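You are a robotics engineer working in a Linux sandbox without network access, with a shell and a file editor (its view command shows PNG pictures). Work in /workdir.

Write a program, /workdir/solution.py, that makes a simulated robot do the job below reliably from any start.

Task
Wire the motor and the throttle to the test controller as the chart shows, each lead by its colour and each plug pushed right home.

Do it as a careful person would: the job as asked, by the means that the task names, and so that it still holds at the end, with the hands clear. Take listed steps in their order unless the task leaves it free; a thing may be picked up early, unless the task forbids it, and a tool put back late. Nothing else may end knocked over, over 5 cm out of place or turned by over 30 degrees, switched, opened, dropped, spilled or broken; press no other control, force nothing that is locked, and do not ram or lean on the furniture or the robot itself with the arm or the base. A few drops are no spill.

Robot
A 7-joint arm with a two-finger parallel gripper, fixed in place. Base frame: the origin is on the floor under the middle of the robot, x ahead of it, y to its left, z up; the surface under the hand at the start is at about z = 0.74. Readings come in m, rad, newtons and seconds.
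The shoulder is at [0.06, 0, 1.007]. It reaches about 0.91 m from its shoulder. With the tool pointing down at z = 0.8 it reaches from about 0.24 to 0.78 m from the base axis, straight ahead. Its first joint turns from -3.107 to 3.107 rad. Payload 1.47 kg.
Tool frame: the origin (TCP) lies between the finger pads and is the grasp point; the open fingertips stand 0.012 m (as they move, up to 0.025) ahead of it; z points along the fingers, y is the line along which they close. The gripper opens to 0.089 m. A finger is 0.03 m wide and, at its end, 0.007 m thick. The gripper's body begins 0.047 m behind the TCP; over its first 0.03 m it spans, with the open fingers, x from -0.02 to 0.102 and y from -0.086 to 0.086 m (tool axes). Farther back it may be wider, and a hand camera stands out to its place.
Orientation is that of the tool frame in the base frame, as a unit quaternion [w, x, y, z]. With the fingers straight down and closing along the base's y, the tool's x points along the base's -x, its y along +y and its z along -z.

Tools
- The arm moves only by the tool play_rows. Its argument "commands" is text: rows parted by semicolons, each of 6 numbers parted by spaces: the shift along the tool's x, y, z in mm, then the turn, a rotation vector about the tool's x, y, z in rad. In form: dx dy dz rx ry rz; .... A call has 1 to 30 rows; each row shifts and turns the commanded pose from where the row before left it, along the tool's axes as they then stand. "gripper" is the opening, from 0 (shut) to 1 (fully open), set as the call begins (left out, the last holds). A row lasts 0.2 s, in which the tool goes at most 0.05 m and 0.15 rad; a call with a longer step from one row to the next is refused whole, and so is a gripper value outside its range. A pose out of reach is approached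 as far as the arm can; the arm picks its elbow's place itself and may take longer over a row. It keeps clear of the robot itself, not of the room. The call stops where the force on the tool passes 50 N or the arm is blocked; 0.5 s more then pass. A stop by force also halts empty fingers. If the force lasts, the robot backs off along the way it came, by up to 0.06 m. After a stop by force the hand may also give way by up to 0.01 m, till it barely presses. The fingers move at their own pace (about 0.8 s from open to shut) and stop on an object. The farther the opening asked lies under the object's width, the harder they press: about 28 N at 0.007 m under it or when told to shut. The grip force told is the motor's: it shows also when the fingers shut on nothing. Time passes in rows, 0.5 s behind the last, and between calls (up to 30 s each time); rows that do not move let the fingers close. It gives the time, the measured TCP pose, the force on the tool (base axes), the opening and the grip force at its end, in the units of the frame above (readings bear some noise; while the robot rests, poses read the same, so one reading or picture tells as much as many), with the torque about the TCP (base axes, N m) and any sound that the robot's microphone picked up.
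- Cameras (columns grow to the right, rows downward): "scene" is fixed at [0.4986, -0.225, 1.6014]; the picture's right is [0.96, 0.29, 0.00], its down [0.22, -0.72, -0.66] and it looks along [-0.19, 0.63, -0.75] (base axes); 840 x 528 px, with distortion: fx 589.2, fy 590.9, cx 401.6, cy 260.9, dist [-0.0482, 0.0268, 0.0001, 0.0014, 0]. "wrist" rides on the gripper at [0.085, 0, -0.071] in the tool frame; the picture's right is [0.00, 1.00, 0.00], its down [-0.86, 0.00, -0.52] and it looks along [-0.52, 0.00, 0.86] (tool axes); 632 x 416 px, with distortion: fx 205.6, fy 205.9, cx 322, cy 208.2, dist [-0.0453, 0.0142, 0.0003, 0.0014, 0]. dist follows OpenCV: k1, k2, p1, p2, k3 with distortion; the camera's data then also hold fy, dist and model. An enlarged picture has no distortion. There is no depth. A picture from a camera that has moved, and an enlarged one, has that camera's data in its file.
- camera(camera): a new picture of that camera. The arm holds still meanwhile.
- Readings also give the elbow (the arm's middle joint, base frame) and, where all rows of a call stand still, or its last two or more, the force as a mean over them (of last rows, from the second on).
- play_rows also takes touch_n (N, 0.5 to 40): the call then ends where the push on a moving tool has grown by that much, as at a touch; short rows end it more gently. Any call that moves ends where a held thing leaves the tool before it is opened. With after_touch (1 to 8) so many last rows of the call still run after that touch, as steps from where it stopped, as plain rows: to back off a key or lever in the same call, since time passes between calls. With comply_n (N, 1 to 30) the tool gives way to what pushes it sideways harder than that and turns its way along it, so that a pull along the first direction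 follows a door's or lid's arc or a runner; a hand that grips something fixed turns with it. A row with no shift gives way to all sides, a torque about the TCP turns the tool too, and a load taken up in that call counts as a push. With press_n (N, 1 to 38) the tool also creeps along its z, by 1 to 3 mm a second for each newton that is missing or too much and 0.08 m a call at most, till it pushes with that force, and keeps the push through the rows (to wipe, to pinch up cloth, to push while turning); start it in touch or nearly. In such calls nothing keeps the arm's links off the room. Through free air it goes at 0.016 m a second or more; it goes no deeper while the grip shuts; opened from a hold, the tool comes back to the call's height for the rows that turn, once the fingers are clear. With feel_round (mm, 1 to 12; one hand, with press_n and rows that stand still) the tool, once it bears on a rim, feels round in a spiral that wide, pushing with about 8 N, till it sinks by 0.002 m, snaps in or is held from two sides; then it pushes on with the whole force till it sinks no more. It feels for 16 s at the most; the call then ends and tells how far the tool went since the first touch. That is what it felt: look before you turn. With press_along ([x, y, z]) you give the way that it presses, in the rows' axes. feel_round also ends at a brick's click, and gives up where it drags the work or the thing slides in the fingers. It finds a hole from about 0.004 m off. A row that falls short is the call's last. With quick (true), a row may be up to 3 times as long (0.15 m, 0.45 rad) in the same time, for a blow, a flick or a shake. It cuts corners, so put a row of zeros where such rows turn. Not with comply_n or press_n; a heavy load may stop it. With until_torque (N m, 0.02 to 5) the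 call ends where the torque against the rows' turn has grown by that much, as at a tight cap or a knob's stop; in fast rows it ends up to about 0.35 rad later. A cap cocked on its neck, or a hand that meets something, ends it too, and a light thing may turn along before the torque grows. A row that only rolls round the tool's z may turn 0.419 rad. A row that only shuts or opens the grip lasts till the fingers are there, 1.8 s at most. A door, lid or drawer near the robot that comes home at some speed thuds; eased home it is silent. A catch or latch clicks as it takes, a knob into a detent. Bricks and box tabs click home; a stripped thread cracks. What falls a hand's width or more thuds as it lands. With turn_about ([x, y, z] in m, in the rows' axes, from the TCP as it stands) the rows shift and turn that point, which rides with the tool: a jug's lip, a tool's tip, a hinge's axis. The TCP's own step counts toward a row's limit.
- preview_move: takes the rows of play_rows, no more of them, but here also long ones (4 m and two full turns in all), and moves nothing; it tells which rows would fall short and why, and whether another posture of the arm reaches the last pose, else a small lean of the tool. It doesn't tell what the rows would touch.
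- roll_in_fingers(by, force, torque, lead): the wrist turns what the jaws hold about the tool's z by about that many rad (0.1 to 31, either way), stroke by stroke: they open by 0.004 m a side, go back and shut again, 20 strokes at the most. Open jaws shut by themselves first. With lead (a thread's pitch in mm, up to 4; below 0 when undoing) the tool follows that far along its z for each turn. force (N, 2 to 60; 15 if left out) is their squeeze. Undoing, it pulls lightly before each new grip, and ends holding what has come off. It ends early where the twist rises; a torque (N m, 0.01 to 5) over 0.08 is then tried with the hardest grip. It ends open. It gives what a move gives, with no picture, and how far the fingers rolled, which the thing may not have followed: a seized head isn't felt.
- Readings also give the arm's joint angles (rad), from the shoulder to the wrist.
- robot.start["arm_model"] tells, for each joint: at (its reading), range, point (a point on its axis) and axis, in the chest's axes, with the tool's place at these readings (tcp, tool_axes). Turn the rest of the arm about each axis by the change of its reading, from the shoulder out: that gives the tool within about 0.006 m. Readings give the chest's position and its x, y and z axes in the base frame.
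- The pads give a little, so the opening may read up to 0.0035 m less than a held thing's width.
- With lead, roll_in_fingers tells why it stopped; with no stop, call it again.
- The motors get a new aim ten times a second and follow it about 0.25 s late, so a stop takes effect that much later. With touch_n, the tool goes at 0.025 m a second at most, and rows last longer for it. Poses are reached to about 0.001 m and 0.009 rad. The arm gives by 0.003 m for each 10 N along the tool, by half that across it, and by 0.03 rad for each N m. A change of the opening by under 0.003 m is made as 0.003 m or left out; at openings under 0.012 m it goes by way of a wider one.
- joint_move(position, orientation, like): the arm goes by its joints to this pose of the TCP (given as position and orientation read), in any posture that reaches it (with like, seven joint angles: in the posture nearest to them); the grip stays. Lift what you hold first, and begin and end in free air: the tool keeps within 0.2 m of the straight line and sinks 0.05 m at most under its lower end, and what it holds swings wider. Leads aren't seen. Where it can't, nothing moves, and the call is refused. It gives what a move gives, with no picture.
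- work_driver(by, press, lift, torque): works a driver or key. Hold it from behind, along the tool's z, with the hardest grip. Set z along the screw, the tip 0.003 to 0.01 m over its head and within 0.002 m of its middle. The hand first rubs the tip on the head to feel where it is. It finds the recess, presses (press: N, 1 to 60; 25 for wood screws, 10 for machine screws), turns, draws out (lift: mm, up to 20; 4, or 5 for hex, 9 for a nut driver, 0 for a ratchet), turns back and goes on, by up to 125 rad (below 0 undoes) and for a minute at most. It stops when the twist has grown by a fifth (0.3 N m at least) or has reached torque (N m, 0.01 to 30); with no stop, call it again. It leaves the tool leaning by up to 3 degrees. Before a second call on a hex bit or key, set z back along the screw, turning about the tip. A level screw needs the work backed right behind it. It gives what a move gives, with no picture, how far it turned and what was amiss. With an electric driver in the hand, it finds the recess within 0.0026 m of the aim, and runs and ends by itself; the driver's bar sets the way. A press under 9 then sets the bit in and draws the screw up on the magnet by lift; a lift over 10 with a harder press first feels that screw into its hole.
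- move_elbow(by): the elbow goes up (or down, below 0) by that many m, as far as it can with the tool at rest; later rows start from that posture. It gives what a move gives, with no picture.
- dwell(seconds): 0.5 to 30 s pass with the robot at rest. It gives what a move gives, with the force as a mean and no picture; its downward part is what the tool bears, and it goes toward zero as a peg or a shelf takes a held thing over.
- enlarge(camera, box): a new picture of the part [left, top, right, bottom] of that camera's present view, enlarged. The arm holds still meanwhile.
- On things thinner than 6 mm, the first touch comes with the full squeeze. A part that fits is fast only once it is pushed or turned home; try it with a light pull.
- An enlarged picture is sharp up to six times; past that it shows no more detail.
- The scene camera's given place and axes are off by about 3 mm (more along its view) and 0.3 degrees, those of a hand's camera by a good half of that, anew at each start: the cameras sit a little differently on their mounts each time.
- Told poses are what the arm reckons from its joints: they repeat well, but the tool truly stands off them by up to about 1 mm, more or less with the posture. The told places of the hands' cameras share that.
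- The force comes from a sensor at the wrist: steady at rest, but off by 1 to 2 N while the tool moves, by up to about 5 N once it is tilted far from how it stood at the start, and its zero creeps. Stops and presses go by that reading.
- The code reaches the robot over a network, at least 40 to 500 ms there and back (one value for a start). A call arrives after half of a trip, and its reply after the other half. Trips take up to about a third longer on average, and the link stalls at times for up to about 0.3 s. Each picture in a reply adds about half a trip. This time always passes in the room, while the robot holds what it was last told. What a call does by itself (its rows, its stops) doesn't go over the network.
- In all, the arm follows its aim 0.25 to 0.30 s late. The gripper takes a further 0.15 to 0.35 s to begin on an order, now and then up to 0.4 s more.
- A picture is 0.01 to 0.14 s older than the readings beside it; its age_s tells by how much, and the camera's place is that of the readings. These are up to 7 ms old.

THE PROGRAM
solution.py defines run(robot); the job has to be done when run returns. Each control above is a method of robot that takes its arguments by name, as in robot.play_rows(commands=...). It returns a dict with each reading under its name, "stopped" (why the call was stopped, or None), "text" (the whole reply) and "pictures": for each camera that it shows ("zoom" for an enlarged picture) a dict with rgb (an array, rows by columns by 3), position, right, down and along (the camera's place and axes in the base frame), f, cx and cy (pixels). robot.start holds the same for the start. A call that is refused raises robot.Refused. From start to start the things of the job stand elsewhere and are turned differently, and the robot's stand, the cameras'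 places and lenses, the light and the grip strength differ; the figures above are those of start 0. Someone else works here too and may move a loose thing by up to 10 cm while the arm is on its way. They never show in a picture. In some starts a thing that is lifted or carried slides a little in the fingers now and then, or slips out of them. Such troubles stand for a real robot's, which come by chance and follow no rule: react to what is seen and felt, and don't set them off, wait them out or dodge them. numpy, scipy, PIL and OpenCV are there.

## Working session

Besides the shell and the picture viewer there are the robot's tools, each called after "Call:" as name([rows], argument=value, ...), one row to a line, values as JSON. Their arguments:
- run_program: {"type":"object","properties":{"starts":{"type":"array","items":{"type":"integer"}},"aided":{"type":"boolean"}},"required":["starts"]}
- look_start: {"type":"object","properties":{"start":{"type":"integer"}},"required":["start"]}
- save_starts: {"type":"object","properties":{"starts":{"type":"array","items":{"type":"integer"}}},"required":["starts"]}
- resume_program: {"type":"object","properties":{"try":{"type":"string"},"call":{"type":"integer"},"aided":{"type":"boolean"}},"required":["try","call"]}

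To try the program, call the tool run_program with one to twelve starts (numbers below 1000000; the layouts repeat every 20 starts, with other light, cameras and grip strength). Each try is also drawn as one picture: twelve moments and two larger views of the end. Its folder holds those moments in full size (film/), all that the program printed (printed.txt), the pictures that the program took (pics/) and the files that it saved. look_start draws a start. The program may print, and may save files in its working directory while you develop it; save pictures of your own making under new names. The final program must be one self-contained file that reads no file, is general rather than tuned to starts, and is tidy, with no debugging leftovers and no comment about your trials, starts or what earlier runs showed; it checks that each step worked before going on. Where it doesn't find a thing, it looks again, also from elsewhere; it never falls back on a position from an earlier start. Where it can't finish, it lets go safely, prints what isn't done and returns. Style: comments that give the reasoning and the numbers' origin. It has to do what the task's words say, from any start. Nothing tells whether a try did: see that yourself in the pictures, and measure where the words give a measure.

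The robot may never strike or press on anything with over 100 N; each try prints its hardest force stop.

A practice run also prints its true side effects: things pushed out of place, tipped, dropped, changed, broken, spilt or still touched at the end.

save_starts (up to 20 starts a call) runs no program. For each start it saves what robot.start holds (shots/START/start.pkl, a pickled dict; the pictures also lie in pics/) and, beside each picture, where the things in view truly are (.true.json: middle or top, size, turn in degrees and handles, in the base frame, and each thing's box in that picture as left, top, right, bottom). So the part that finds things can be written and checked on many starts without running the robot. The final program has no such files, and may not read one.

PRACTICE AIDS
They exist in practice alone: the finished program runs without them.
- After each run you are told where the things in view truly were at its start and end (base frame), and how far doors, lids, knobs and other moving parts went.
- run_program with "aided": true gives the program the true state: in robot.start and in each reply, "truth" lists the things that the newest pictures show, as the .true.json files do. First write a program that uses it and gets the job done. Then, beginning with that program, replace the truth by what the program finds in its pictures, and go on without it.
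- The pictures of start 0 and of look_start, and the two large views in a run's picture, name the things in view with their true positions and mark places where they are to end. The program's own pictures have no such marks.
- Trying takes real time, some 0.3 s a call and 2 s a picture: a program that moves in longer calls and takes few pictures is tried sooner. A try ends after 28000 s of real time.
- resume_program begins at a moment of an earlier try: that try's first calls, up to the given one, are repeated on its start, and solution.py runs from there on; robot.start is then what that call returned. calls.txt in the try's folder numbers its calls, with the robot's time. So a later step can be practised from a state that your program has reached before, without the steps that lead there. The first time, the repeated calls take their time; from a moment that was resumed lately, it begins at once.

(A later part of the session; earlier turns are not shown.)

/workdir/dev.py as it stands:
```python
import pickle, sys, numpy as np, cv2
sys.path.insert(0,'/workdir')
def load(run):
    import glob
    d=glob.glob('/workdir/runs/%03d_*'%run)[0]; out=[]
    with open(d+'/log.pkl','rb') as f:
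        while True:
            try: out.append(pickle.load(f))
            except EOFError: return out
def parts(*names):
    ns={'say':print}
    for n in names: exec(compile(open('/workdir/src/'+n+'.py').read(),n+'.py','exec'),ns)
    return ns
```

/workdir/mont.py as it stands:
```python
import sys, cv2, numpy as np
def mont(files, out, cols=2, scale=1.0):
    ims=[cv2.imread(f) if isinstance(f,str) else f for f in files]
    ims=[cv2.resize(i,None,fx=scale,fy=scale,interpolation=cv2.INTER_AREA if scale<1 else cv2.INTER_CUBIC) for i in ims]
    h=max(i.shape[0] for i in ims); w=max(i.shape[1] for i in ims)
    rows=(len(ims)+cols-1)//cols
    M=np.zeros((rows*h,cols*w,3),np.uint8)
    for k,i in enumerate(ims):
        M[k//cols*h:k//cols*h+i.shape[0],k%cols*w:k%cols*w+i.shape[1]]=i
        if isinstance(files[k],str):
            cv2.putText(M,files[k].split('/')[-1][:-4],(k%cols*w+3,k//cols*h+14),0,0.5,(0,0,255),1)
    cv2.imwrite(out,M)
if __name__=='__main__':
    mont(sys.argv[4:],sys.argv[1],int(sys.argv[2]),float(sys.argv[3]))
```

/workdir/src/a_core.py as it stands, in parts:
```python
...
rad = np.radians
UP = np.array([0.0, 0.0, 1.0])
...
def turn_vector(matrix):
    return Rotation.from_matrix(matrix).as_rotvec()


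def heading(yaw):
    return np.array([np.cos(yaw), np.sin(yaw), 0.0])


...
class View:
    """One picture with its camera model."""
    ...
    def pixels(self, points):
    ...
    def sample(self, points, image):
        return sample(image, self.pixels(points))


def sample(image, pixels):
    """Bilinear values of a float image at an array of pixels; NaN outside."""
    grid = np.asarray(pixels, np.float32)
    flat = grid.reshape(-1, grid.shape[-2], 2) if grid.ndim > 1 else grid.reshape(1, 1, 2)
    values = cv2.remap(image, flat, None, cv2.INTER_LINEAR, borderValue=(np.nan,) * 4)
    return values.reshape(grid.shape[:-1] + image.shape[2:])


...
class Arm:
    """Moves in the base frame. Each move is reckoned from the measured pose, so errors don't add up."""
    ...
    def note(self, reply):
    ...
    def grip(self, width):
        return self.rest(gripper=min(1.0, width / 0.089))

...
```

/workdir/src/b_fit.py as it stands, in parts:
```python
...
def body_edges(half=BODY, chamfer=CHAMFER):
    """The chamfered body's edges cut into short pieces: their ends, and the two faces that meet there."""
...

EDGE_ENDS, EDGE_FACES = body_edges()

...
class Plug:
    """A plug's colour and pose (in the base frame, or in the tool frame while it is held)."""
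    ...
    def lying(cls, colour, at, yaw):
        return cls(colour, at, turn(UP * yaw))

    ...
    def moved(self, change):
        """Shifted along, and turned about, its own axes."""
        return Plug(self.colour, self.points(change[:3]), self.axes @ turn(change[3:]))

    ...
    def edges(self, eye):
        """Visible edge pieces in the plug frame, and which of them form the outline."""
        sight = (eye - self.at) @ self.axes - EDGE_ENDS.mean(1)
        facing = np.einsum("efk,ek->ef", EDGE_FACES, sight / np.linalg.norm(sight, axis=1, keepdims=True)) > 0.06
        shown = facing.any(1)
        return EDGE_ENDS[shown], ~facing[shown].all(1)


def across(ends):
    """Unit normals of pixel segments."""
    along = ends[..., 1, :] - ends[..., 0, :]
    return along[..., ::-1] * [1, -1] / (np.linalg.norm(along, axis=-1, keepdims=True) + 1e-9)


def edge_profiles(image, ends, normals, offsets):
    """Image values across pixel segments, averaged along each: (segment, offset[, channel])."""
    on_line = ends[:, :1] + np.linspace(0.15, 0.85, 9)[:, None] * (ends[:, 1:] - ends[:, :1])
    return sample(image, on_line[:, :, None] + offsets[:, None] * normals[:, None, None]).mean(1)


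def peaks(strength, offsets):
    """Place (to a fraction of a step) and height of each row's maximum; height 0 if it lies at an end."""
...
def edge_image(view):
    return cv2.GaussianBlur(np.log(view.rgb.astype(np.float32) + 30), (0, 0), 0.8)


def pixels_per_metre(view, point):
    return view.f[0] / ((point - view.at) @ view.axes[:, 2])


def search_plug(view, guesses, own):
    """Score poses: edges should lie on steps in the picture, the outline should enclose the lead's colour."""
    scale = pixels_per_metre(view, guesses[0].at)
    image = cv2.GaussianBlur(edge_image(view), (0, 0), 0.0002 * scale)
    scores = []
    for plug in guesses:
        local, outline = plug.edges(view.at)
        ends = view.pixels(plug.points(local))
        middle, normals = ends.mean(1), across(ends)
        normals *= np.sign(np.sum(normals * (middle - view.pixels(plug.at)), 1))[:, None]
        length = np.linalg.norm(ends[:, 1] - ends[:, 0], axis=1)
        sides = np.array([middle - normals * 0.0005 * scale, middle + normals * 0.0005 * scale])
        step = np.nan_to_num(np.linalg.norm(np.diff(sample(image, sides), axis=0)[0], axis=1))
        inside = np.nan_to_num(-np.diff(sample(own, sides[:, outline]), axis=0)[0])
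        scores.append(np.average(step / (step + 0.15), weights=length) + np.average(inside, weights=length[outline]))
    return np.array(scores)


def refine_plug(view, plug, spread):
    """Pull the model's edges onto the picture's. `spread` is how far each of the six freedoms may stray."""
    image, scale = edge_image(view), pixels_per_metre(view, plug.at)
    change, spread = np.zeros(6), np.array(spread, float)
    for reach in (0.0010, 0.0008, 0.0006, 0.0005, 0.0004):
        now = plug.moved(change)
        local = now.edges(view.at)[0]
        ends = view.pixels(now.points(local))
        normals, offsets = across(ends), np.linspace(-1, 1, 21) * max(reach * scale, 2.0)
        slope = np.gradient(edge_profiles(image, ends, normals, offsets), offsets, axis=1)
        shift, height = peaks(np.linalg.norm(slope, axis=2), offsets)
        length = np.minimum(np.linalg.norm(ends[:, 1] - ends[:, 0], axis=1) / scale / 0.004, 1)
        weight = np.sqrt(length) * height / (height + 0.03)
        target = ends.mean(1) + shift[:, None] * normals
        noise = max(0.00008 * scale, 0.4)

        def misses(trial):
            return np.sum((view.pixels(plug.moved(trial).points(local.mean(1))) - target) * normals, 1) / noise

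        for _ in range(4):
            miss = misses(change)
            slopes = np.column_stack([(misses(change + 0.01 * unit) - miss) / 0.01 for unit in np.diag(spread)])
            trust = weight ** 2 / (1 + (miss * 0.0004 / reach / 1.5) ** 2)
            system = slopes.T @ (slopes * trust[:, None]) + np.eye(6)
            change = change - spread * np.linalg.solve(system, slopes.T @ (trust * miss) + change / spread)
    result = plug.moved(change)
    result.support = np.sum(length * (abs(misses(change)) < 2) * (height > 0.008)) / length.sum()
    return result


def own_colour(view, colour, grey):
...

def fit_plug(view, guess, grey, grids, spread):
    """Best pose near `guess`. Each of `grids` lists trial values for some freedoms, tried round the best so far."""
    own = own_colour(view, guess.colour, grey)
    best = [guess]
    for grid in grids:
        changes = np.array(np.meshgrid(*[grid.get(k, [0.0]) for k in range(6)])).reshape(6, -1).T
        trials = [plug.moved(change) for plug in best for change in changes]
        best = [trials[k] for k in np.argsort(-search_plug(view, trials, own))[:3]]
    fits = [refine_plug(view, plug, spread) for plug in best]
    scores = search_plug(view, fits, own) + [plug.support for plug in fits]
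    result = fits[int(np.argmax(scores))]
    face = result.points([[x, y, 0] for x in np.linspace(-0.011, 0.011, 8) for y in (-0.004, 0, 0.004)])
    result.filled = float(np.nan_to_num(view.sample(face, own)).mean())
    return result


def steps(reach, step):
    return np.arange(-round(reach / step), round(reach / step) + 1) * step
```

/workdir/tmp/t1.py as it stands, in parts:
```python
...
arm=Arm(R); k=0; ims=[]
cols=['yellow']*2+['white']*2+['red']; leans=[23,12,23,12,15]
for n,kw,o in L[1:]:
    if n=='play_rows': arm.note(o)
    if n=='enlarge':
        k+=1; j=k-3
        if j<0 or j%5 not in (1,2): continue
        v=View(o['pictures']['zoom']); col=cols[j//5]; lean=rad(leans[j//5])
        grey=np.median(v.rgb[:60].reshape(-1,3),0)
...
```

View /workdir/tmp/a.png

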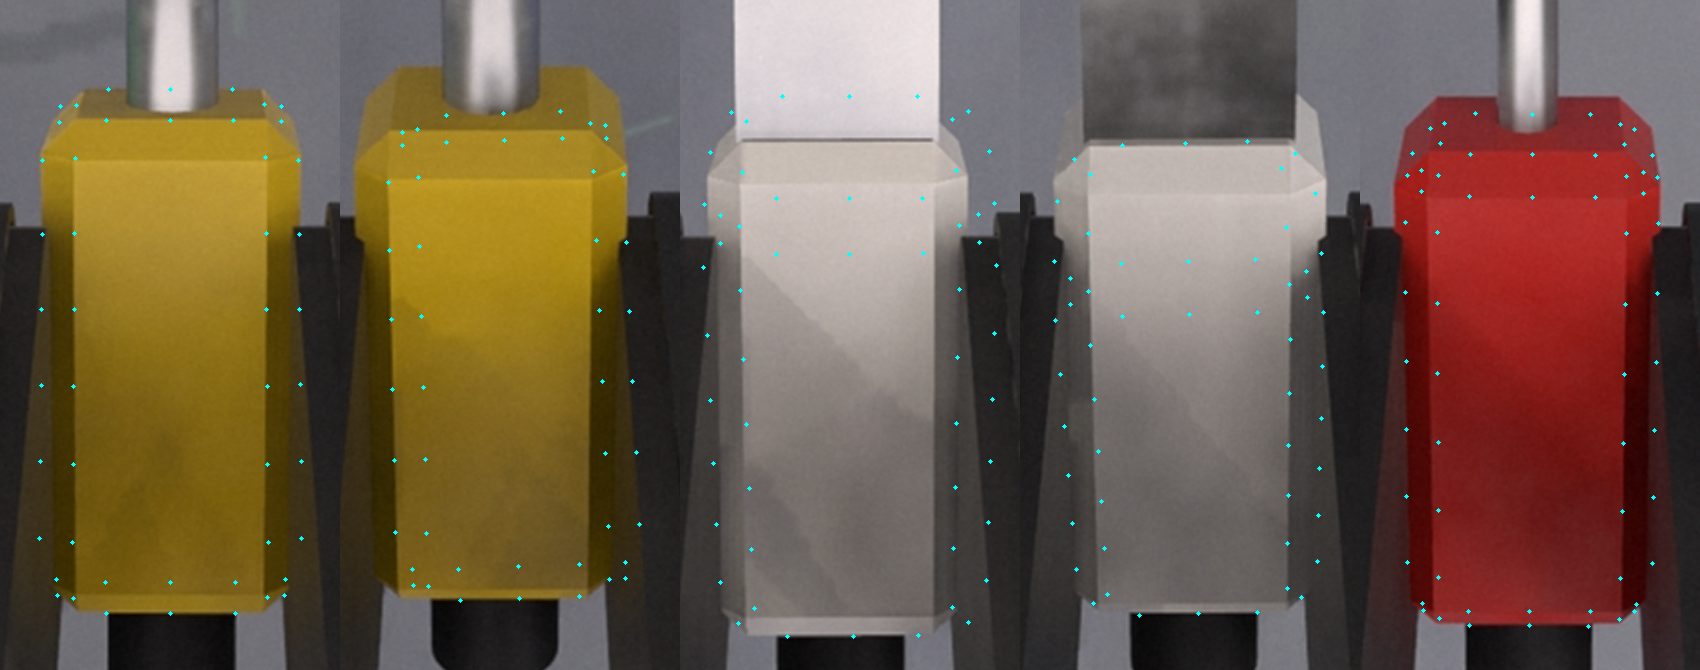

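```bash
cd /workdir; cat > tmp/t2.py <<'EOF'
from dev import *
ns=parts('a_core','b_fit'); globals().update(ns)
log=pickle.load(open('runs/003_start0/log.pkl','rb'))
V=[View(o['pictures']['zoom']) for t,o in log if t=='zoom'][:7]
spec=[('red',[0.564,0.177],38)]*2+[('white',[0.386,0.317],50)]*2+[('yellow',[0.228,0.518],74)]*2+[('red',[0.564,0.177],38)]
for v,(c,xy,y) in zip(V,spec):
    d=heading(rad(y)); g=Plug.lying(c,np.r_[xy,0.747]-d*(PIN[c]-0.008)/2,rad(y)); grey=np.median(v.rgb.reshape(-1,3),0)
    out=[]
    for ch in (0.0018,0.002,0.0021,0.0022,0.0023,0.0025):
        ns['EDGE_ENDS'],ns['EDGE_FACES']=body_edges(chamfer=ch)
        p=fit_plug(v,g,grey,[{0:steps(0.004,0.0005),1:steps(0.004,0.0005)}],[0.003,0.003,0.004,0.05,0.05,0.03])
        out.append('%.1f:%.2f z%.1f r%.1f p%.1f'%(ch*1000,p.support,p.at[2]*1000-747,*np.degrees(turn_vector(g.axes.T@p.axes))[:2]))
    print(c,' | '.join(out))
    if v is V[0] or v is V[2] or v is V[4]:
        im=edge_image(v); s=pixels_per_metre(v,p.at)/1000; u,w=v.pixels(p.at).astype(int)
        for prof in (im[w-30:w+30,u-70:u+70].mean(0), im[w-120:w+120,u+15:u+22].mean(1)):
            gr=np.linalg.norm(np.gradient(prof,axis=0),axis=1); k=[i for i in range(1,len(gr)-1) if gr[i]>max(gr[i-1],gr[i+1],0.008)]
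            print('   ',[round((i+0.5*(gr[i-1]-gr[i+1])/(gr[i-1]-2*gr[i]+gr[i+1])-len(gr)/2)/s,2) for i in k])
EOF
python3 tmp/t2.py | sed 's/np.float[0-9]*//g'
```

```text
red 1.8:0.71 z-2.0 r0.6 p-0.0 | 2.0:0.92 z-0.7 r-0.2 p0.5 | 2.1:0.89 z0.0 r-0.1 p1.0 | 2.2:0.83 z0.6 r0.3 p0.8 | 2.3:0.67 z1.2 r-4.2 p0.7 | 2.5:0.56 z2.1 r7.9 p0.6
    [(-10.91), (-9.64), (-8.13), (-6.18), (5.21), (7.19), (8.63), (10.1), (10.77)]
    [(-17.98), (-16.43), (-15.5), (-13.62), (-12.85), (13.2), (15.12), (17.09), (18.18), (18.45), (19.13), (19.72)]
red 1.8:0.84 z-1.6 r0.1 p-0.3 | 2.0:0.96 z-0.5 r-0.1 p0.3 | 2.1:0.94 z0.1 r-0.1 p0.7 | 2.2:0.88 z0.8 r-0.2 p1.1 | 2.3:0.63 z1.6 r-0.5 p1.7 | 2.5:0.39 z2.1 r-3.2 p1.5
white 1.8:0.71 z-1.1 r2.6 p-2.3 | 2.0:0.86 z-0.4 r0.4 p-0.1 | 2.1:0.88 z0.2 r-0.2 p1.3 | 2.2:0.75 z0.8 r-0.7 p0.8 | 2.3:0.68 z1.4 r-3.1 p0.1 | 2.5:0.60 z2.2 r7.2 p-0.3
    [(-11.3), (-10.5), (-9.75), (-8.96), (-7.98), (-5.92), (5.38), (7.3), (7.95), (8.81), (10.23), (11.89)]
    [(-17.41), (-16.46), (-15.3), (-13.77), (-13.26), (13.41), (15.16)]
white 1.8:0.63 z-1.3 r0.1 p0.2 | 2.0:0.93 z-0.7 r-0.0 p0.2 | 2.1:0.93 z-0.1 r-0.1 p0.4 | 2.2:0.85 z0.4 r-0.2 p0.7 | 2.3:0.53 z0.3 r-0.4 p-0.6 | 2.5:0.59 z0.9 r-4.3 p-1.3
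yellow 1.8:0.66 z-0.7 r-0.7 p-0.5 | 2.0:0.84 z0.3 r0.2 p0.6 | 2.1:0.82 z1.1 r0.3 p1.4 | 2.2:0.74 z1.3 r0.3 p0.2 | 2.3:0.68 z1.8 r-2.2 p0.3 | 2.5:0.57 z2.2 r-4.6 p-2.1
    [(-13.37), (-12.67), (-11.99), (-11.02), (-10.25), (-9.36), (-8.86), (-7.18), (-5.77), (-5.13), (6.14), (6.81), (8.12), (10.62), (11.63), (13.39)]
    [(-23.94), (-22.58), (-18.44), (-14.76), (-13.57), (-12.27), (13.23), (13.95), (15.45), (17.55), (18.97), (19.93), (20.72), (21.56), (22.55), (23.68), (23.99)]
yellow 1.8:0.65 z-1.4 r-0.0 p0.2 | 2.0:0.97 z-0.6 r-0.0 p0.2 | 2.1:0.95 z-0.0 r0.0 p0.3 | 2.2:0.90 z0.5 r0.1 p0.7 | 2.3:0.54 z0.6 r0.3 p0.3 | 2.5:0.42 z0.5 r1.1 p0.3
red 1.8:0.86 z-0.7 r0.0 p0.1 | 2.0:0.98 z-0.3 r-0.0 p0.1 | 2.1:0.97 z-0.1 r0.1 p0.1 | 2.2:0.81 z0.1 r-0.2 p0.1 | 2.3:0.73 z0.4 r-0.8 p0.1 | 2.5:0.63 z0.9 r-1.5 p0.1
```

```bash
cd /workdir; python3 - <<'EOF'
import re
s=open('src/b_fit.py').read()
a=s.index('def search_plug'); b=s.index('def refine_plug')
s=s[:a]+'''def search_plug(view, guess, own, turns, shifts):
    """The few best of all given turns and shifts: edges on steps in the picture, own colour inside the outline."""
    scale = pixels_per_metre(view, guess.at)
    image = edge_image(view)
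    du, dv = (cv2.Sobel(image, cv2.CV_32F, k, 1 - k) / 8 for k in (1, 0))
    angles = np.arange(8) * np.pi / 8
    slopes = [np.linalg.norm(du * np.cos(a) + dv * np.sin(a), axis=2) for a in angles]
    creases = []
    for k in range(8):
        step = np.maximum(slopes[k] - slopes[k - 4], 0)
        step = cv2.dilate(step / (step + 0.012), np.ones((3, 3)))
        creases.append(cv2.GaussianBlur(step, (0, 0), 0.00012 * scale))
    creases = np.array(creases)

    def read(maps, pixels, *index):
        u, v = np.moveaxis(np.clip(np.rint(pixels).astype(int), 0, view.size - 1), -1, 0)
        return maps[index + (v, u)]

    found = []
    for spin in turns:
        plug = guess.moved(np.r_[0, 0, 0, spin])
        local, outline = plug.edges(view.at)
        ends = view.pixels(plug.points(local))
        normals = across(ends)
        normals *= np.sign(np.sum(normals * (ends.mean(1) - view.pixels(plug.at)), 1))[:, None]
        length = np.linalg.norm(ends[:, 1] - ends[:, 0], axis=1)
        kind = np.rint(np.arctan2(normals[:, 1], normals[:, 0]) / angles[1]).astype(int) % 8
        middle = view.pixels(plug.points(local.mean(1)) + shifts[:, None])
        side = normals[outline] * 0.0006 * scale
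        enclosed = read(own, middle[:, outline] - side) - read(own, middle[:, outline] + side)
        score = read(creases, middle, kind) @ length / length.sum()
        score += 0.4 * enclosed @ length[outline] / length[outline].sum()
        found.append((score.max(), Plug(plug.colour, plug.at + shifts[score.argmax()], plug.axes)))
    return [plug for _, plug in sorted(found, key=lambda pair: -pair[0])[:4]]


'''+s[b:]
a=s.index('def fit_plug'); b=s.index('def steps')
s=s[:a]+'''def fit_plug(view, guess, grey, turns, shifts, spread):
    own = own_colour(view, guess.colour, grey)
    fits = [refine_plug(view, plug, spread) for plug in search_plug(view, guess, own, turns, shifts)]
    result = max(fits, key=lambda plug: plug.support)
    face = result.points([[x, y, 0] for x in np.linspace(-0.011, 0.011, 8) for y in (-0.004, 0, 0.004)])
    result.filled = float(np.nan_to_num(view.sample(face, own)).mean())
    return result


def lattice(*sides):
    """All sums of one multiple of each direction; a side is (direction, reach, step)."""
    points = np.zeros((1, 3))
    for direction, reach, step in sides:
        multiples = np.arange(-round(reach / step), round(reach / step) + 1) * step
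        points = (points[:, None] + multiples[:, None] * np.asarray(direction, float)).reshape(-1, 3)
    return points


def fit_held(view, guess, grey):
    """Between the pads a plug can only slide in their plane and pivot about the line of the grip."""
    sight = (guess.at - view.at) / np.linalg.norm(guess.at - view.at)
    side = guess.axes[:, 1]
    shifts = lattice((sight, 0.009, 0.001), (np.cross(sight, side), 0.011, 0.00025), (side, 0.0003, 0.0003))
    return fit_plug(view, guess, grey, lattice(([0, 1, 0], rad(45), rad(3))), shifts,
                    [0.003, 0.001, 0.003, 0.01, 0.1, 0.01])


def fit_lying(view, guess, grey):
    shifts = lattice((guess.axes[:, 0], 0.004, 0.0004), (guess.axes[:, 1], 0.003, 0.0004))
    return fit_plug(view, guess, grey, lattice((UP, rad(10), rad(2))), shifts, [0.003, 0.003, 0.002, 0.1, 0.06, 0.05])


FINGER_TIP = 0.0255      # ahead of the TCP, at openings up to 0.03 m
FINGER_HALF = 0.016      # half a finger's width
FINGER_THICK = 0.007


def camera_offset(view, at, axes, width):
    """How far the wrist camera truly sits off its told place (tool frame), from the outline of the black fingers."""
    inner, outer, lines, outward = width / 2, width / 2 + FINGER_THICK, [], []
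    for side in (-1, 1):
        for a, b, away in (([FINGER_HALF, outer, 0.009], [FINGER_HALF, outer, 0.024], [0, 1, 0]),
                           ([0.013, inner, 0.0245], [-0.013, inner, 0.0245], [0, -1, 0]),
                           ([FINGER_HALF, inner + 0.003, FINGER_TIP], [FINGER_HALF, outer - 0.0005, FINGER_TIP], [1, 0, 1])):
            cuts = np.linspace(a, b, 5) * [1, side, 1]
            lines += list(zip(cuts, cuts[1:]))
            outward += [np.array(away) * [1, side, 1] * 0.001] * 4
    lines, outward = np.array(lines), np.array(outward)
    image, scale = edge_image(view).mean(2), pixels_per_metre(view, at)
    offset, miss = np.zeros(3), None
    for reach in (0.005, 0.002, 0.0008):
        ends = view.pixels(at + (lines - offset) @ axes.T)
        normals, offsets = across(ends), np.arange(-reach * scale, reach * scale, 0.5)
        beyond = view.pixels(at + (lines.mean(1) + outward - offset) @ axes.T) - ends.mean(1)
        normals *= np.sign(np.sum(normals * beyond, 1))[:, None]
        shift, height = peaks(np.gradient(edge_profiles(image, ends, normals, offsets), axis=1), offsets)
        target = ends.mean(1) + shift[:, None] * normals

        def misses(trial):
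            off_line = np.sum((view.pixels(at + (lines.mean(1) - trial) @ axes.T) - target) * normals, 1)
            return np.r_[off_line * (height > 0.02), trial / 0.02]

        offset = least_squares(misses, offset, loss="soft_l1", x_scale=0.001).x
        miss = np.where(height > 0.02, abs(misses(offset)[:-3]), np.inf) / scale
    return offset, miss
'''
open('src/b_fit.py','w').write(s)
s=open('tmp/t1.py').read()
s=re.sub(r"p=fit_plug\(.*\n","p=fit_held(v,nom,grey)\n",s)
s=s.replace("        if j<0 or","""        if k==2:
            v=View(o['pictures']['zoom']); off,miss=camera_offset(v,arm.at,arm.axes,arm.width); print((off*1000).round(2),(miss*1000).round(2))
        if j<0 or""").replace("col=cols[j//5];","v.at+=arm.axes@off; col=cols[j//5];")
open('tmp/t1.py','w').write(s)
EOF
python3 tmp/t1.py
```

```text
[-1.4   0.8   3.18] [0.07 0.06 0.06 0.06 0.26 0.26 0.26 0.24 0.05 0.04 0.04 0.04 0.07 0.06
 0.05 0.05 0.2  0.18 0.17 0.13 0.01 0.   0.01 0.01]
yellow [ 1.65 -0.26 -1.8 ] [-0.3   0.26 -0.1 ] 0.72 1.0 1.3
yellow [ 1.46 -0.09 -2.1 ] [-0.18  0.26 -0.15] 0.76 1.0 1.0
yellow [ 1.79  0.18 -1.87] [-0.18  0.42  0.17] 0.7 1.0 0.9
yellow [ 1.98 -0.2  -2.02] [-0.24  0.21  0.01] 0.69 1.0 0.9
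white [ 0.96  0.43 -1.16] [0.13 0.68 0.15] 0.64 1.0 0.8
white [ 1.05 -0.29 -1.47] [-0.02  0.41  0.03] 0.64 1.0 0.9
white [ 1.02  0.82 -1.7 ] [-0.12  0.22  0.27] 0.62 1.0 1.1
white [ 1.29  0.04 -1.73] [ 0.06  0.31 -0.11] 0.66 1.0 1.0
red [ 0.82  0.38 -1.84] [-0.02  0.3  -0.03] 0.73 1.0 0.9
red [ 0.73 -0.18 -1.97] [-0.06  0.13 -0.11] 0.69 1.0 1.1
```

```bash
cd /workdir; cat > tmp/t3.py <<'EOF'
from dev import *
globals().update(parts('a_core','b_fit'))
L=load(6)
class R: start=L[0][2]
arm=Arm(R); D=[]
for n,kw,o in L[1:]:
    if n=='play_rows': arm.note(o)
    if n=='enlarge' and len(D)<2: D.append((View(o['pictures']['zoom']),arm.at,arm.axes,arm.width))
def lines(w,t,p,tip):
    out=[];aw=[]
    for side in (-1,1):
        for a,b,away in (([0.016,w/2+t,tip-0.016],[0.016,w/2+t,tip-0.002],[0,1,0]),([0.013,w/2+p,tip-0.001],[-0.013,w/2+p,tip-0.001],[0,-1,0]),([0.016,w/2+0.003,tip],[0.016,w/2+0.0062,tip],[1,0,1])):
            c=np.linspace(a,b,5)*[1,side,1]; out+=list(zip(c,c[1:])); aw+=[np.array(away)*[1,side,1]*0.001]*4
    return np.array(out),np.array(aw)
x=np.array([-0.001,0.0008,0.001,0.007,0,0.012])
for reach in (0.003,0.0015,0.0008):
    T=[]
    for k,(v,at,ax,w) in enumerate(D):
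        l,aw=lines(w,x[3],x[4],x[5] if k==0 else 0.0252); sc=pixels_per_metre(v,at)
        e=v.pixels(at+(l-x[:3])@ax.T); n=across(e); n*=np.sign(np.sum(n*(v.pixels(at+(l.mean(1)+aw-x[:3])@ax.T)-e.mean(1)),1))[:,None]
        o=np.arange(-reach*sc,reach*sc,0.5); sh,h=peaks(np.gradient(edge_profiles(edge_image(v).mean(2),e,n,o),axis=1),o)
        T.append((e.mean(1)+sh[:,None]*n,n,h>0.02))
    def f(x):
        r=[]
        for k,(v,at,ax,w) in enumerate(D):
            l,_=lines(w,x[3],x[4],x[5] if k==0 else 0.0252); r+=list(np.sum((v.pixels(at+(l.mean(1)-x[:3])@ax.T)-T[k][0])*T[k][1],1)*T[k][2])
        return np.array(r)
    s=least_squares(f,x,x_scale=0.001,loss='soft_l1',f_scale=0.3); x=s.x; print((x*1000).round(2))
print(s.fun.round(1).reshape(2,-1),[d[3] for d in D])
EOF
python3 tmp/t3.py
```

```text
[ 0.1   0.8   0.88  7.56  0.05 12.48]
[ 0.14  0.8   0.83  7.58  0.06 12.43]
[ 0.14  0.8   0.84  7.58  0.06 12.43]
[[ 0.   0.   0.  -2.7 -0.4 -0.3 -0.3 -0.1  0.9  0.6  0.6  0.6  0.   0.
  -2.3 -3.4 -0.2 -0.1 -0.   0.4  0.1 -0.2 -0.3 -0.2]
 [-0.2 -0.1 -0.1 -0.2 -0.  -0.1 -0.2 -0.1  0.4  0.3  0.3  0.2  0.4  0.5
   0.5  0.6  0.1  0.3  0.4  0.7 -0.5 -0.5 -0.5 -0.2]] [0.0888, 0.03]
```

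```bash
cd /workdir && ls -la . src tmp runs && cat src/a_core.py
```

```text
.:
total 68
drwxr-xr-x  8 agent agent  4096 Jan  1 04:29 .
drwxr-xr-x 22 root  root   4096 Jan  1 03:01 ..
-rw-r--r--  1 agent agent  2605 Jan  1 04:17 base.py
-rw-r--r--  1 agent agent   440 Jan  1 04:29 dev.py
-rw-r--r--  1 agent agent  1472 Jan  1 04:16 lib.py
-rw-r--r--  1 agent agent   761 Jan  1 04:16 mont.py
drwxr-xr-x  2 agent agent  4096 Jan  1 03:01 pics
drwxr-xr-x  8 agent agent  4096 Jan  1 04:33 runs
drwxr-xr-x 22 agent agent  4096 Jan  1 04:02 shots
-rw-r--r--  1 agent agent 13427 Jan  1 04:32 solution.py
drwxr-xr-x  2 agent agent  4096 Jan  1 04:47 src
drwxr-xr-x  3 agent agent  4096 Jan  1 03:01 start0
drwxr-xr-x  2 agent agent  4096 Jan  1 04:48 tmp

runs:
total 32
drwxr-xr-x 8 agent agent 4096 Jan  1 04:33 .
drwxr-xr-x 8 agent agent 4096 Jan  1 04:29 ..
drwxr-xr-x 4 agent agent 4096 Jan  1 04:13 002_start0
drwxr-xr-x 4 agent agent 4096 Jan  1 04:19 003_start0
drwxr-xr-x 4 agent agent 4096 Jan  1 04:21 004_start5
drwxr-xr-x 4 agent agent 4096 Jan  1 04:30 005_start5
drwxr-xr-x 4 agent agent 4096 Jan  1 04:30 005_start7
drwxr-xr-x 4 agent agent 4096 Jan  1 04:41 006_start5

src:
total 40
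drwxr-xr-x 2 agent agent  4096 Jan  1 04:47 .
drwxr-xr-x 8 agent agent  4096 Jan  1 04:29 ..
-rw-r--r-- 1 agent agent  8913 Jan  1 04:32 a_core.py
-rw-r--r-- 1 agent agent 12357 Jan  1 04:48 b_fit.py
-rw-r--r-- 1 agent agent  1656 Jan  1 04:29 z_log.py

tmp:
total 14452
drwxr-xr-x 2 agent agent    4096 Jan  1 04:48 .
drwxr-xr-x 8 agent agent    4096 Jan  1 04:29 ..
-rw-r--r-- 1 agent agent 1143060 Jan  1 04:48 a.png
-rw-r--r-- 1 agent agent    2469 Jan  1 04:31 ba.py
-rw-r--r-- 1 agent agent     935 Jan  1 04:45 col.py
lrwxrwxrwx 1 agent agent       9 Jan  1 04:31 dev.py -> ../dev.py
-rw-r--r-- 1 agent agent    1172 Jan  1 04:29 e1.py
-rw-r--r-- 1 agent agent    2858 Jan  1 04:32 e2.py
-rw-r--r-- 1 agent agent    2102 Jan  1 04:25 geo.py
lrwxrwxrwx 1 agent agent       9 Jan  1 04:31 lib.py -> ../lib.py
-rw-r--r-- 1 agent agent 2751997 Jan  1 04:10 m0.png
-rw-r--r-- 1 agent agent 2859119 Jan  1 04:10 m1.png
-rw-r--r-- 1 agent agent 2620537 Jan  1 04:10 m2.png
-rw-r--r-- 1 agent agent 2522914 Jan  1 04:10 m3.png
-rw-r--r-- 1 agent agent 2831243 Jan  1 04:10 m4.png
-rw-r--r-- 1 agent agent    1279 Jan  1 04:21 prof.py
-rw-r--r-- 1 agent agent    2675 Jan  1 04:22 row.py
-rw-r--r-- 1 agent agent    4041 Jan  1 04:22 rows.pkl
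-rw-r--r-- 1 agent agent    1469 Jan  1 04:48 t1.py
-rw-r--r-- 1 agent agent    1336 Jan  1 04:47 t2.py
-rw-r--r-- 1 agent agent    1594 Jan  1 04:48 t3.py
-rw-r--r-- 1 agent agent    1343 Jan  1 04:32 wh.py
import cv2
import numpy as np
from scipy import ndimage
from scipy.optimize import least_squares
from scipy.spatial import cKDTree
from scipy.spatial.transform import Rotation

rad = np.radians
UP = np.array([0.0, 0.0, 1.0])
BENCH_Z = 0.74

SOCKETS = {"U": -0.233, "V": -0.189, "W": -0.145, "motor HALL": -0.101, "A": -0.030, "B": 0.014,
           "C": 0.058, "HALL": 0.102, "SPEED": 0.146, "OUT": 0.233}
SOCKET_H = 0.040
CAMERA_AT = np.array([0.085, 0.0, -0.071])


def turn(vector):
    return Rotation.from_rotvec(vector).as_matrix()


def turn_vector(matrix):
    return Rotation.from_matrix(matrix).as_rotvec()


def heading(yaw):
    return np.array([np.cos(yaw), np.sin(yaw), 0.0])


def wrap(angle):
    return (angle + np.pi) % (2 * np.pi) - np.pi


def hand_axes(yaw, lean):
    """Tool axes with the camera side facing `yaw` and the fingers leaning that way by `lean`."""
    x = heading(yaw) * np.cos(lean) + UP * np.sin(lean)
    z = heading(yaw) * np.sin(lean) - UP * np.cos(lean)
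    return np.column_stack([x, np.cross(z, x), z])


class View:
    """One picture with its camera model."""

    def __init__(self, picture):
        self.rgb = np.asarray(picture["rgb"])
        self.at = np.array(picture["position"], float)
        u, _, vt = np.linalg.svd(np.column_stack([picture["right"], picture["down"], picture["along"]]))
        self.axes = u @ vt
        self.f = np.array([picture["f"], picture.get("fy", picture["f"])], float)
        self.centre = np.array([picture["cx"], picture["cy"]], float)
        self.dist = np.array(picture.get("dist", np.zeros(5)), float)
        self.size = np.array(self.rgb.shape[1::-1])

    def pixels(self, points):
        q = (np.asarray(points, float) - self.at) @ self.axes
        depth = np.maximum(q[..., 2], 1e-4)
        x, y = q[..., 0] / depth, q[..., 1] / depth
        k1, k2, p1, p2, k3 = self.dist
        r2 = np.minimum(x * x + y * y, 6.0)
        gain = 1 + r2 * (k1 + r2 * (k2 + r2 * k3))
        return np.stack([x * gain + 2 * p1 * x * y + p2 * (r2 + 2 * x * x),
                         y * gain + p1 * (r2 + 2 * y * y) + 2 * p2 * x * y], -1) * self.f + self.centre

    def rays(self, pixels):
        matrix = np.array([[self.f[0], 0, self.centre[0]], [0, self.f[1], self.centre[1]], [0, 0, 1]])
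        flat = cv2.undistortPointsIter(np.asarray(pixels, float).reshape(-1, 1, 2), matrix, self.dist,
                                       None, None, (3, 30, 1e-9)).reshape(-1, 2)
        return np.c_[flat, np.ones(len(flat))] @ self.axes.T

    def on_plane(self, pixels, point, normal=UP):
        rays = self.rays(pixels)
        return self.at + rays * (((point - self.at) @ normal) / (rays @ normal))[:, None]

    def sample(self, points, image):
        return sample(image, self.pixels(points))


def sample(image, pixels):
    """Bilinear values of a float image at an array of pixels; NaN outside."""
    grid = np.asarray(pixels, np.float32)
    flat = grid.reshape(-1, grid.shape[-2], 2) if grid.ndim > 1 else grid.reshape(1, 1, 2)
    values = cv2.remap(image, flat, None, cv2.INTER_LINEAR, borderValue=(np.nan,) * 4)
    return values.reshape(grid.shape[:-1] + image.shape[2:])


class Row:
    """Frame of the three boxes: s to the right along their fronts, n into them, h up from the bench."""

    def __init__(self, origin, yaw):
        self.origin, self.yaw = np.array(origin, float), yaw
        self.normal = heading(yaw)
        self.axes = np.column_stack([np.cross(self.normal, UP), self.normal, UP])

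    def base(self, local):
        return self.origin + np.asarray(local, float) @ self.axes.T

    def local(self, points):
        return (np.asarray(points, float) - self.origin) @ self.axes

    def socket(self, name):
        return self.base([SOCKETS[name], 0.0, SOCKET_H])


def dark_spots(view):
    """Pixels that are darker than a whole ring round them, at three ring sizes."""
    light = np.log(view.rgb.astype(np.float32).mean(2) + 12)
    depth = np.zeros_like(light)
    for size in (5, 9, 15):
        disc = cv2.getStructuringElement(cv2.MORPH_ELLIPSE, (size, size))
        ring = disc - cv2.erode(disc, np.ones((3, 3), np.uint8), borderValue=0)
        smooth = cv2.GaussianBlur(light, (0, 0), size / 8)
        depth = np.maximum(depth, cv2.erode(smooth, ring) - smooth)
    v, u = np.nonzero((depth == cv2.dilate(depth, np.ones((7, 7)))) & (depth > 0.15))
    return np.c_[u, v].astype(float), light


def find_row(view):
    """(number of holes seen, Row) for the best match of the socket pattern, or (0, None)."""
    spots, light = dark_spots(view)
    if len(spots) < 5:
        return 0, None
    points = view.on_plane(spots, UP * (BENCH_Z + SOCKET_H))
    reach = np.hypot(points[:, 0], points[:, 1])
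    keep = (view.rays(spots)[:, 2] < -0.05) & (reach > 0.3) & (reach < 1.1)
    spots, points = spots[keep], points[keep]
    if len(spots) < 5:
        return 0, None
    along = np.array(list(SOCKETS.values()))
    apart = np.linalg.norm(points[:, None] - points[None], axis=2)
    guesses = []
    for i in range(len(along)):
        for j in range(i + 3, len(along)):
            span = along[j] - along[i]
            a, b = np.nonzero(abs(apart - span) < 0.004 + 0.025 * span)
            step = (points[b] - points[a]) / span
            middle = points[a] - step * along[i]
            normal = np.cross(UP, step)
            faces_us = (np.sum(normal * middle, 1) > 0.25) & (np.sum(normal * (middle - view.at), 1) > 0)
            guesses.append(np.c_[middle, step][faces_us])
    guesses = np.vstack(guesses)
    if not len(guesses):
        return 0, None
    holes = guesses[:, None, :3] + along[None, :, None] * guesses[:, None, 3:]
    miss = cKDTree(spots).query(view.pixels(holes))[0]
    best = (0, None)
    for k in np.argsort(-(miss < 2.2).sum(1))[:60]:
        # The labels form the same pattern, but only the holes have plain panel all the way below them.
        below = np.array([view.sample(holes[k] - UP * drop, light) for drop in np.arange(0.01, 0.031, 0.005)])
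        good = (miss[k] < 2.2) & (below.min(0) - view.sample(holes[k], light) > 0.2) & (np.ptp(below, axis=0) < 0.25)
        score = good.sum() - 0.05 * miss[k][good].sum()
        if score > best[0]:
            best = (score, Row(guesses[k, :3] - UP * SOCKET_H, np.arctan2(guesses[k, 3], -guesses[k, 4])))
    return best


class Arm:
    """Moves in the base frame. Each move is reckoned from the measured pose, so errors don't add up."""

    def __init__(self, robot):
        self.robot = robot
        self.lens = View(robot.start["pictures"]["wrist"])
        self.note(robot.start)
        # The wrist camera's axes in the tool frame.
        self.mount = self.axes.T @ self.lens.axes

    def note(self, reply):
        self.reply = reply
        self.at = np.array(reply["position"], float)
        w, x, y, z = reply["orientation"]
        self.axes = Rotation.from_quat([x, y, z, w]).as_matrix()
        self.force = np.array(reply["wrist_force"], float)
        self.width = reply["grip_width"]
        self.joints = np.array(reply["joint angles"], float)
        return reply

    def rows(self, path, step):
        rows, at, axes = [], self.at, self.axes
        for goal, goal_axes in path:
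            spin = turn_vector(axes.T @ goal_axes)
            count = int(max(1, np.ceil(np.linalg.norm(goal - at) / step), np.ceil(np.linalg.norm(spin) / 0.13)))
            for k in range(count):
                shift = (goal - at) @ axes @ turn(spin * k / count) / count
                rows.append(np.r_[shift * 1000, spin / count])
            at, axes = goal, goal_axes
        return rows

    def play(self, rows, **options):
        for first in range(0, len(rows), 30):
            text = "; ".join(" ".join("%.5f" % v for v in row) for row in rows[first:first + 30])
            if self.note(self.robot.play_rows(commands=text, **options))["stopped"]:
                break
        return self.reply["stopped"]

    def go(self, at, axes=None, step=0.035, **options):
        return self.play(self.rows([(np.array(at, float), self.axes if axes is None else axes)], step), **options)

    def rest(self, count=1, **options):
        return self.play([np.zeros(6)] * count, **options)

    def grip(self, width):
        return self.rest(gripper=min(1.0, width / 0.089))

    def look(self, point=None, zoom=1.0):
        """A wrist picture, enlarged round a point of the room."""
        if point is None:
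            return View(self.robot.camera(camera="wrist")["pictures"]["wrist"])
        self.lens.at, self.lens.axes = self.at + self.axes @ CAMERA_AT, self.axes @ self.mount
        half = self.lens.size / zoom / 2
        middle = np.clip(self.lens.pixels(point), half, self.lens.size - half)
        box = [int(round(v)) for v in np.r_[middle - half, middle + half]]
        return View(self.robot.enlarge(camera="wrist", box=box)["pictures"]["zoom"])
```

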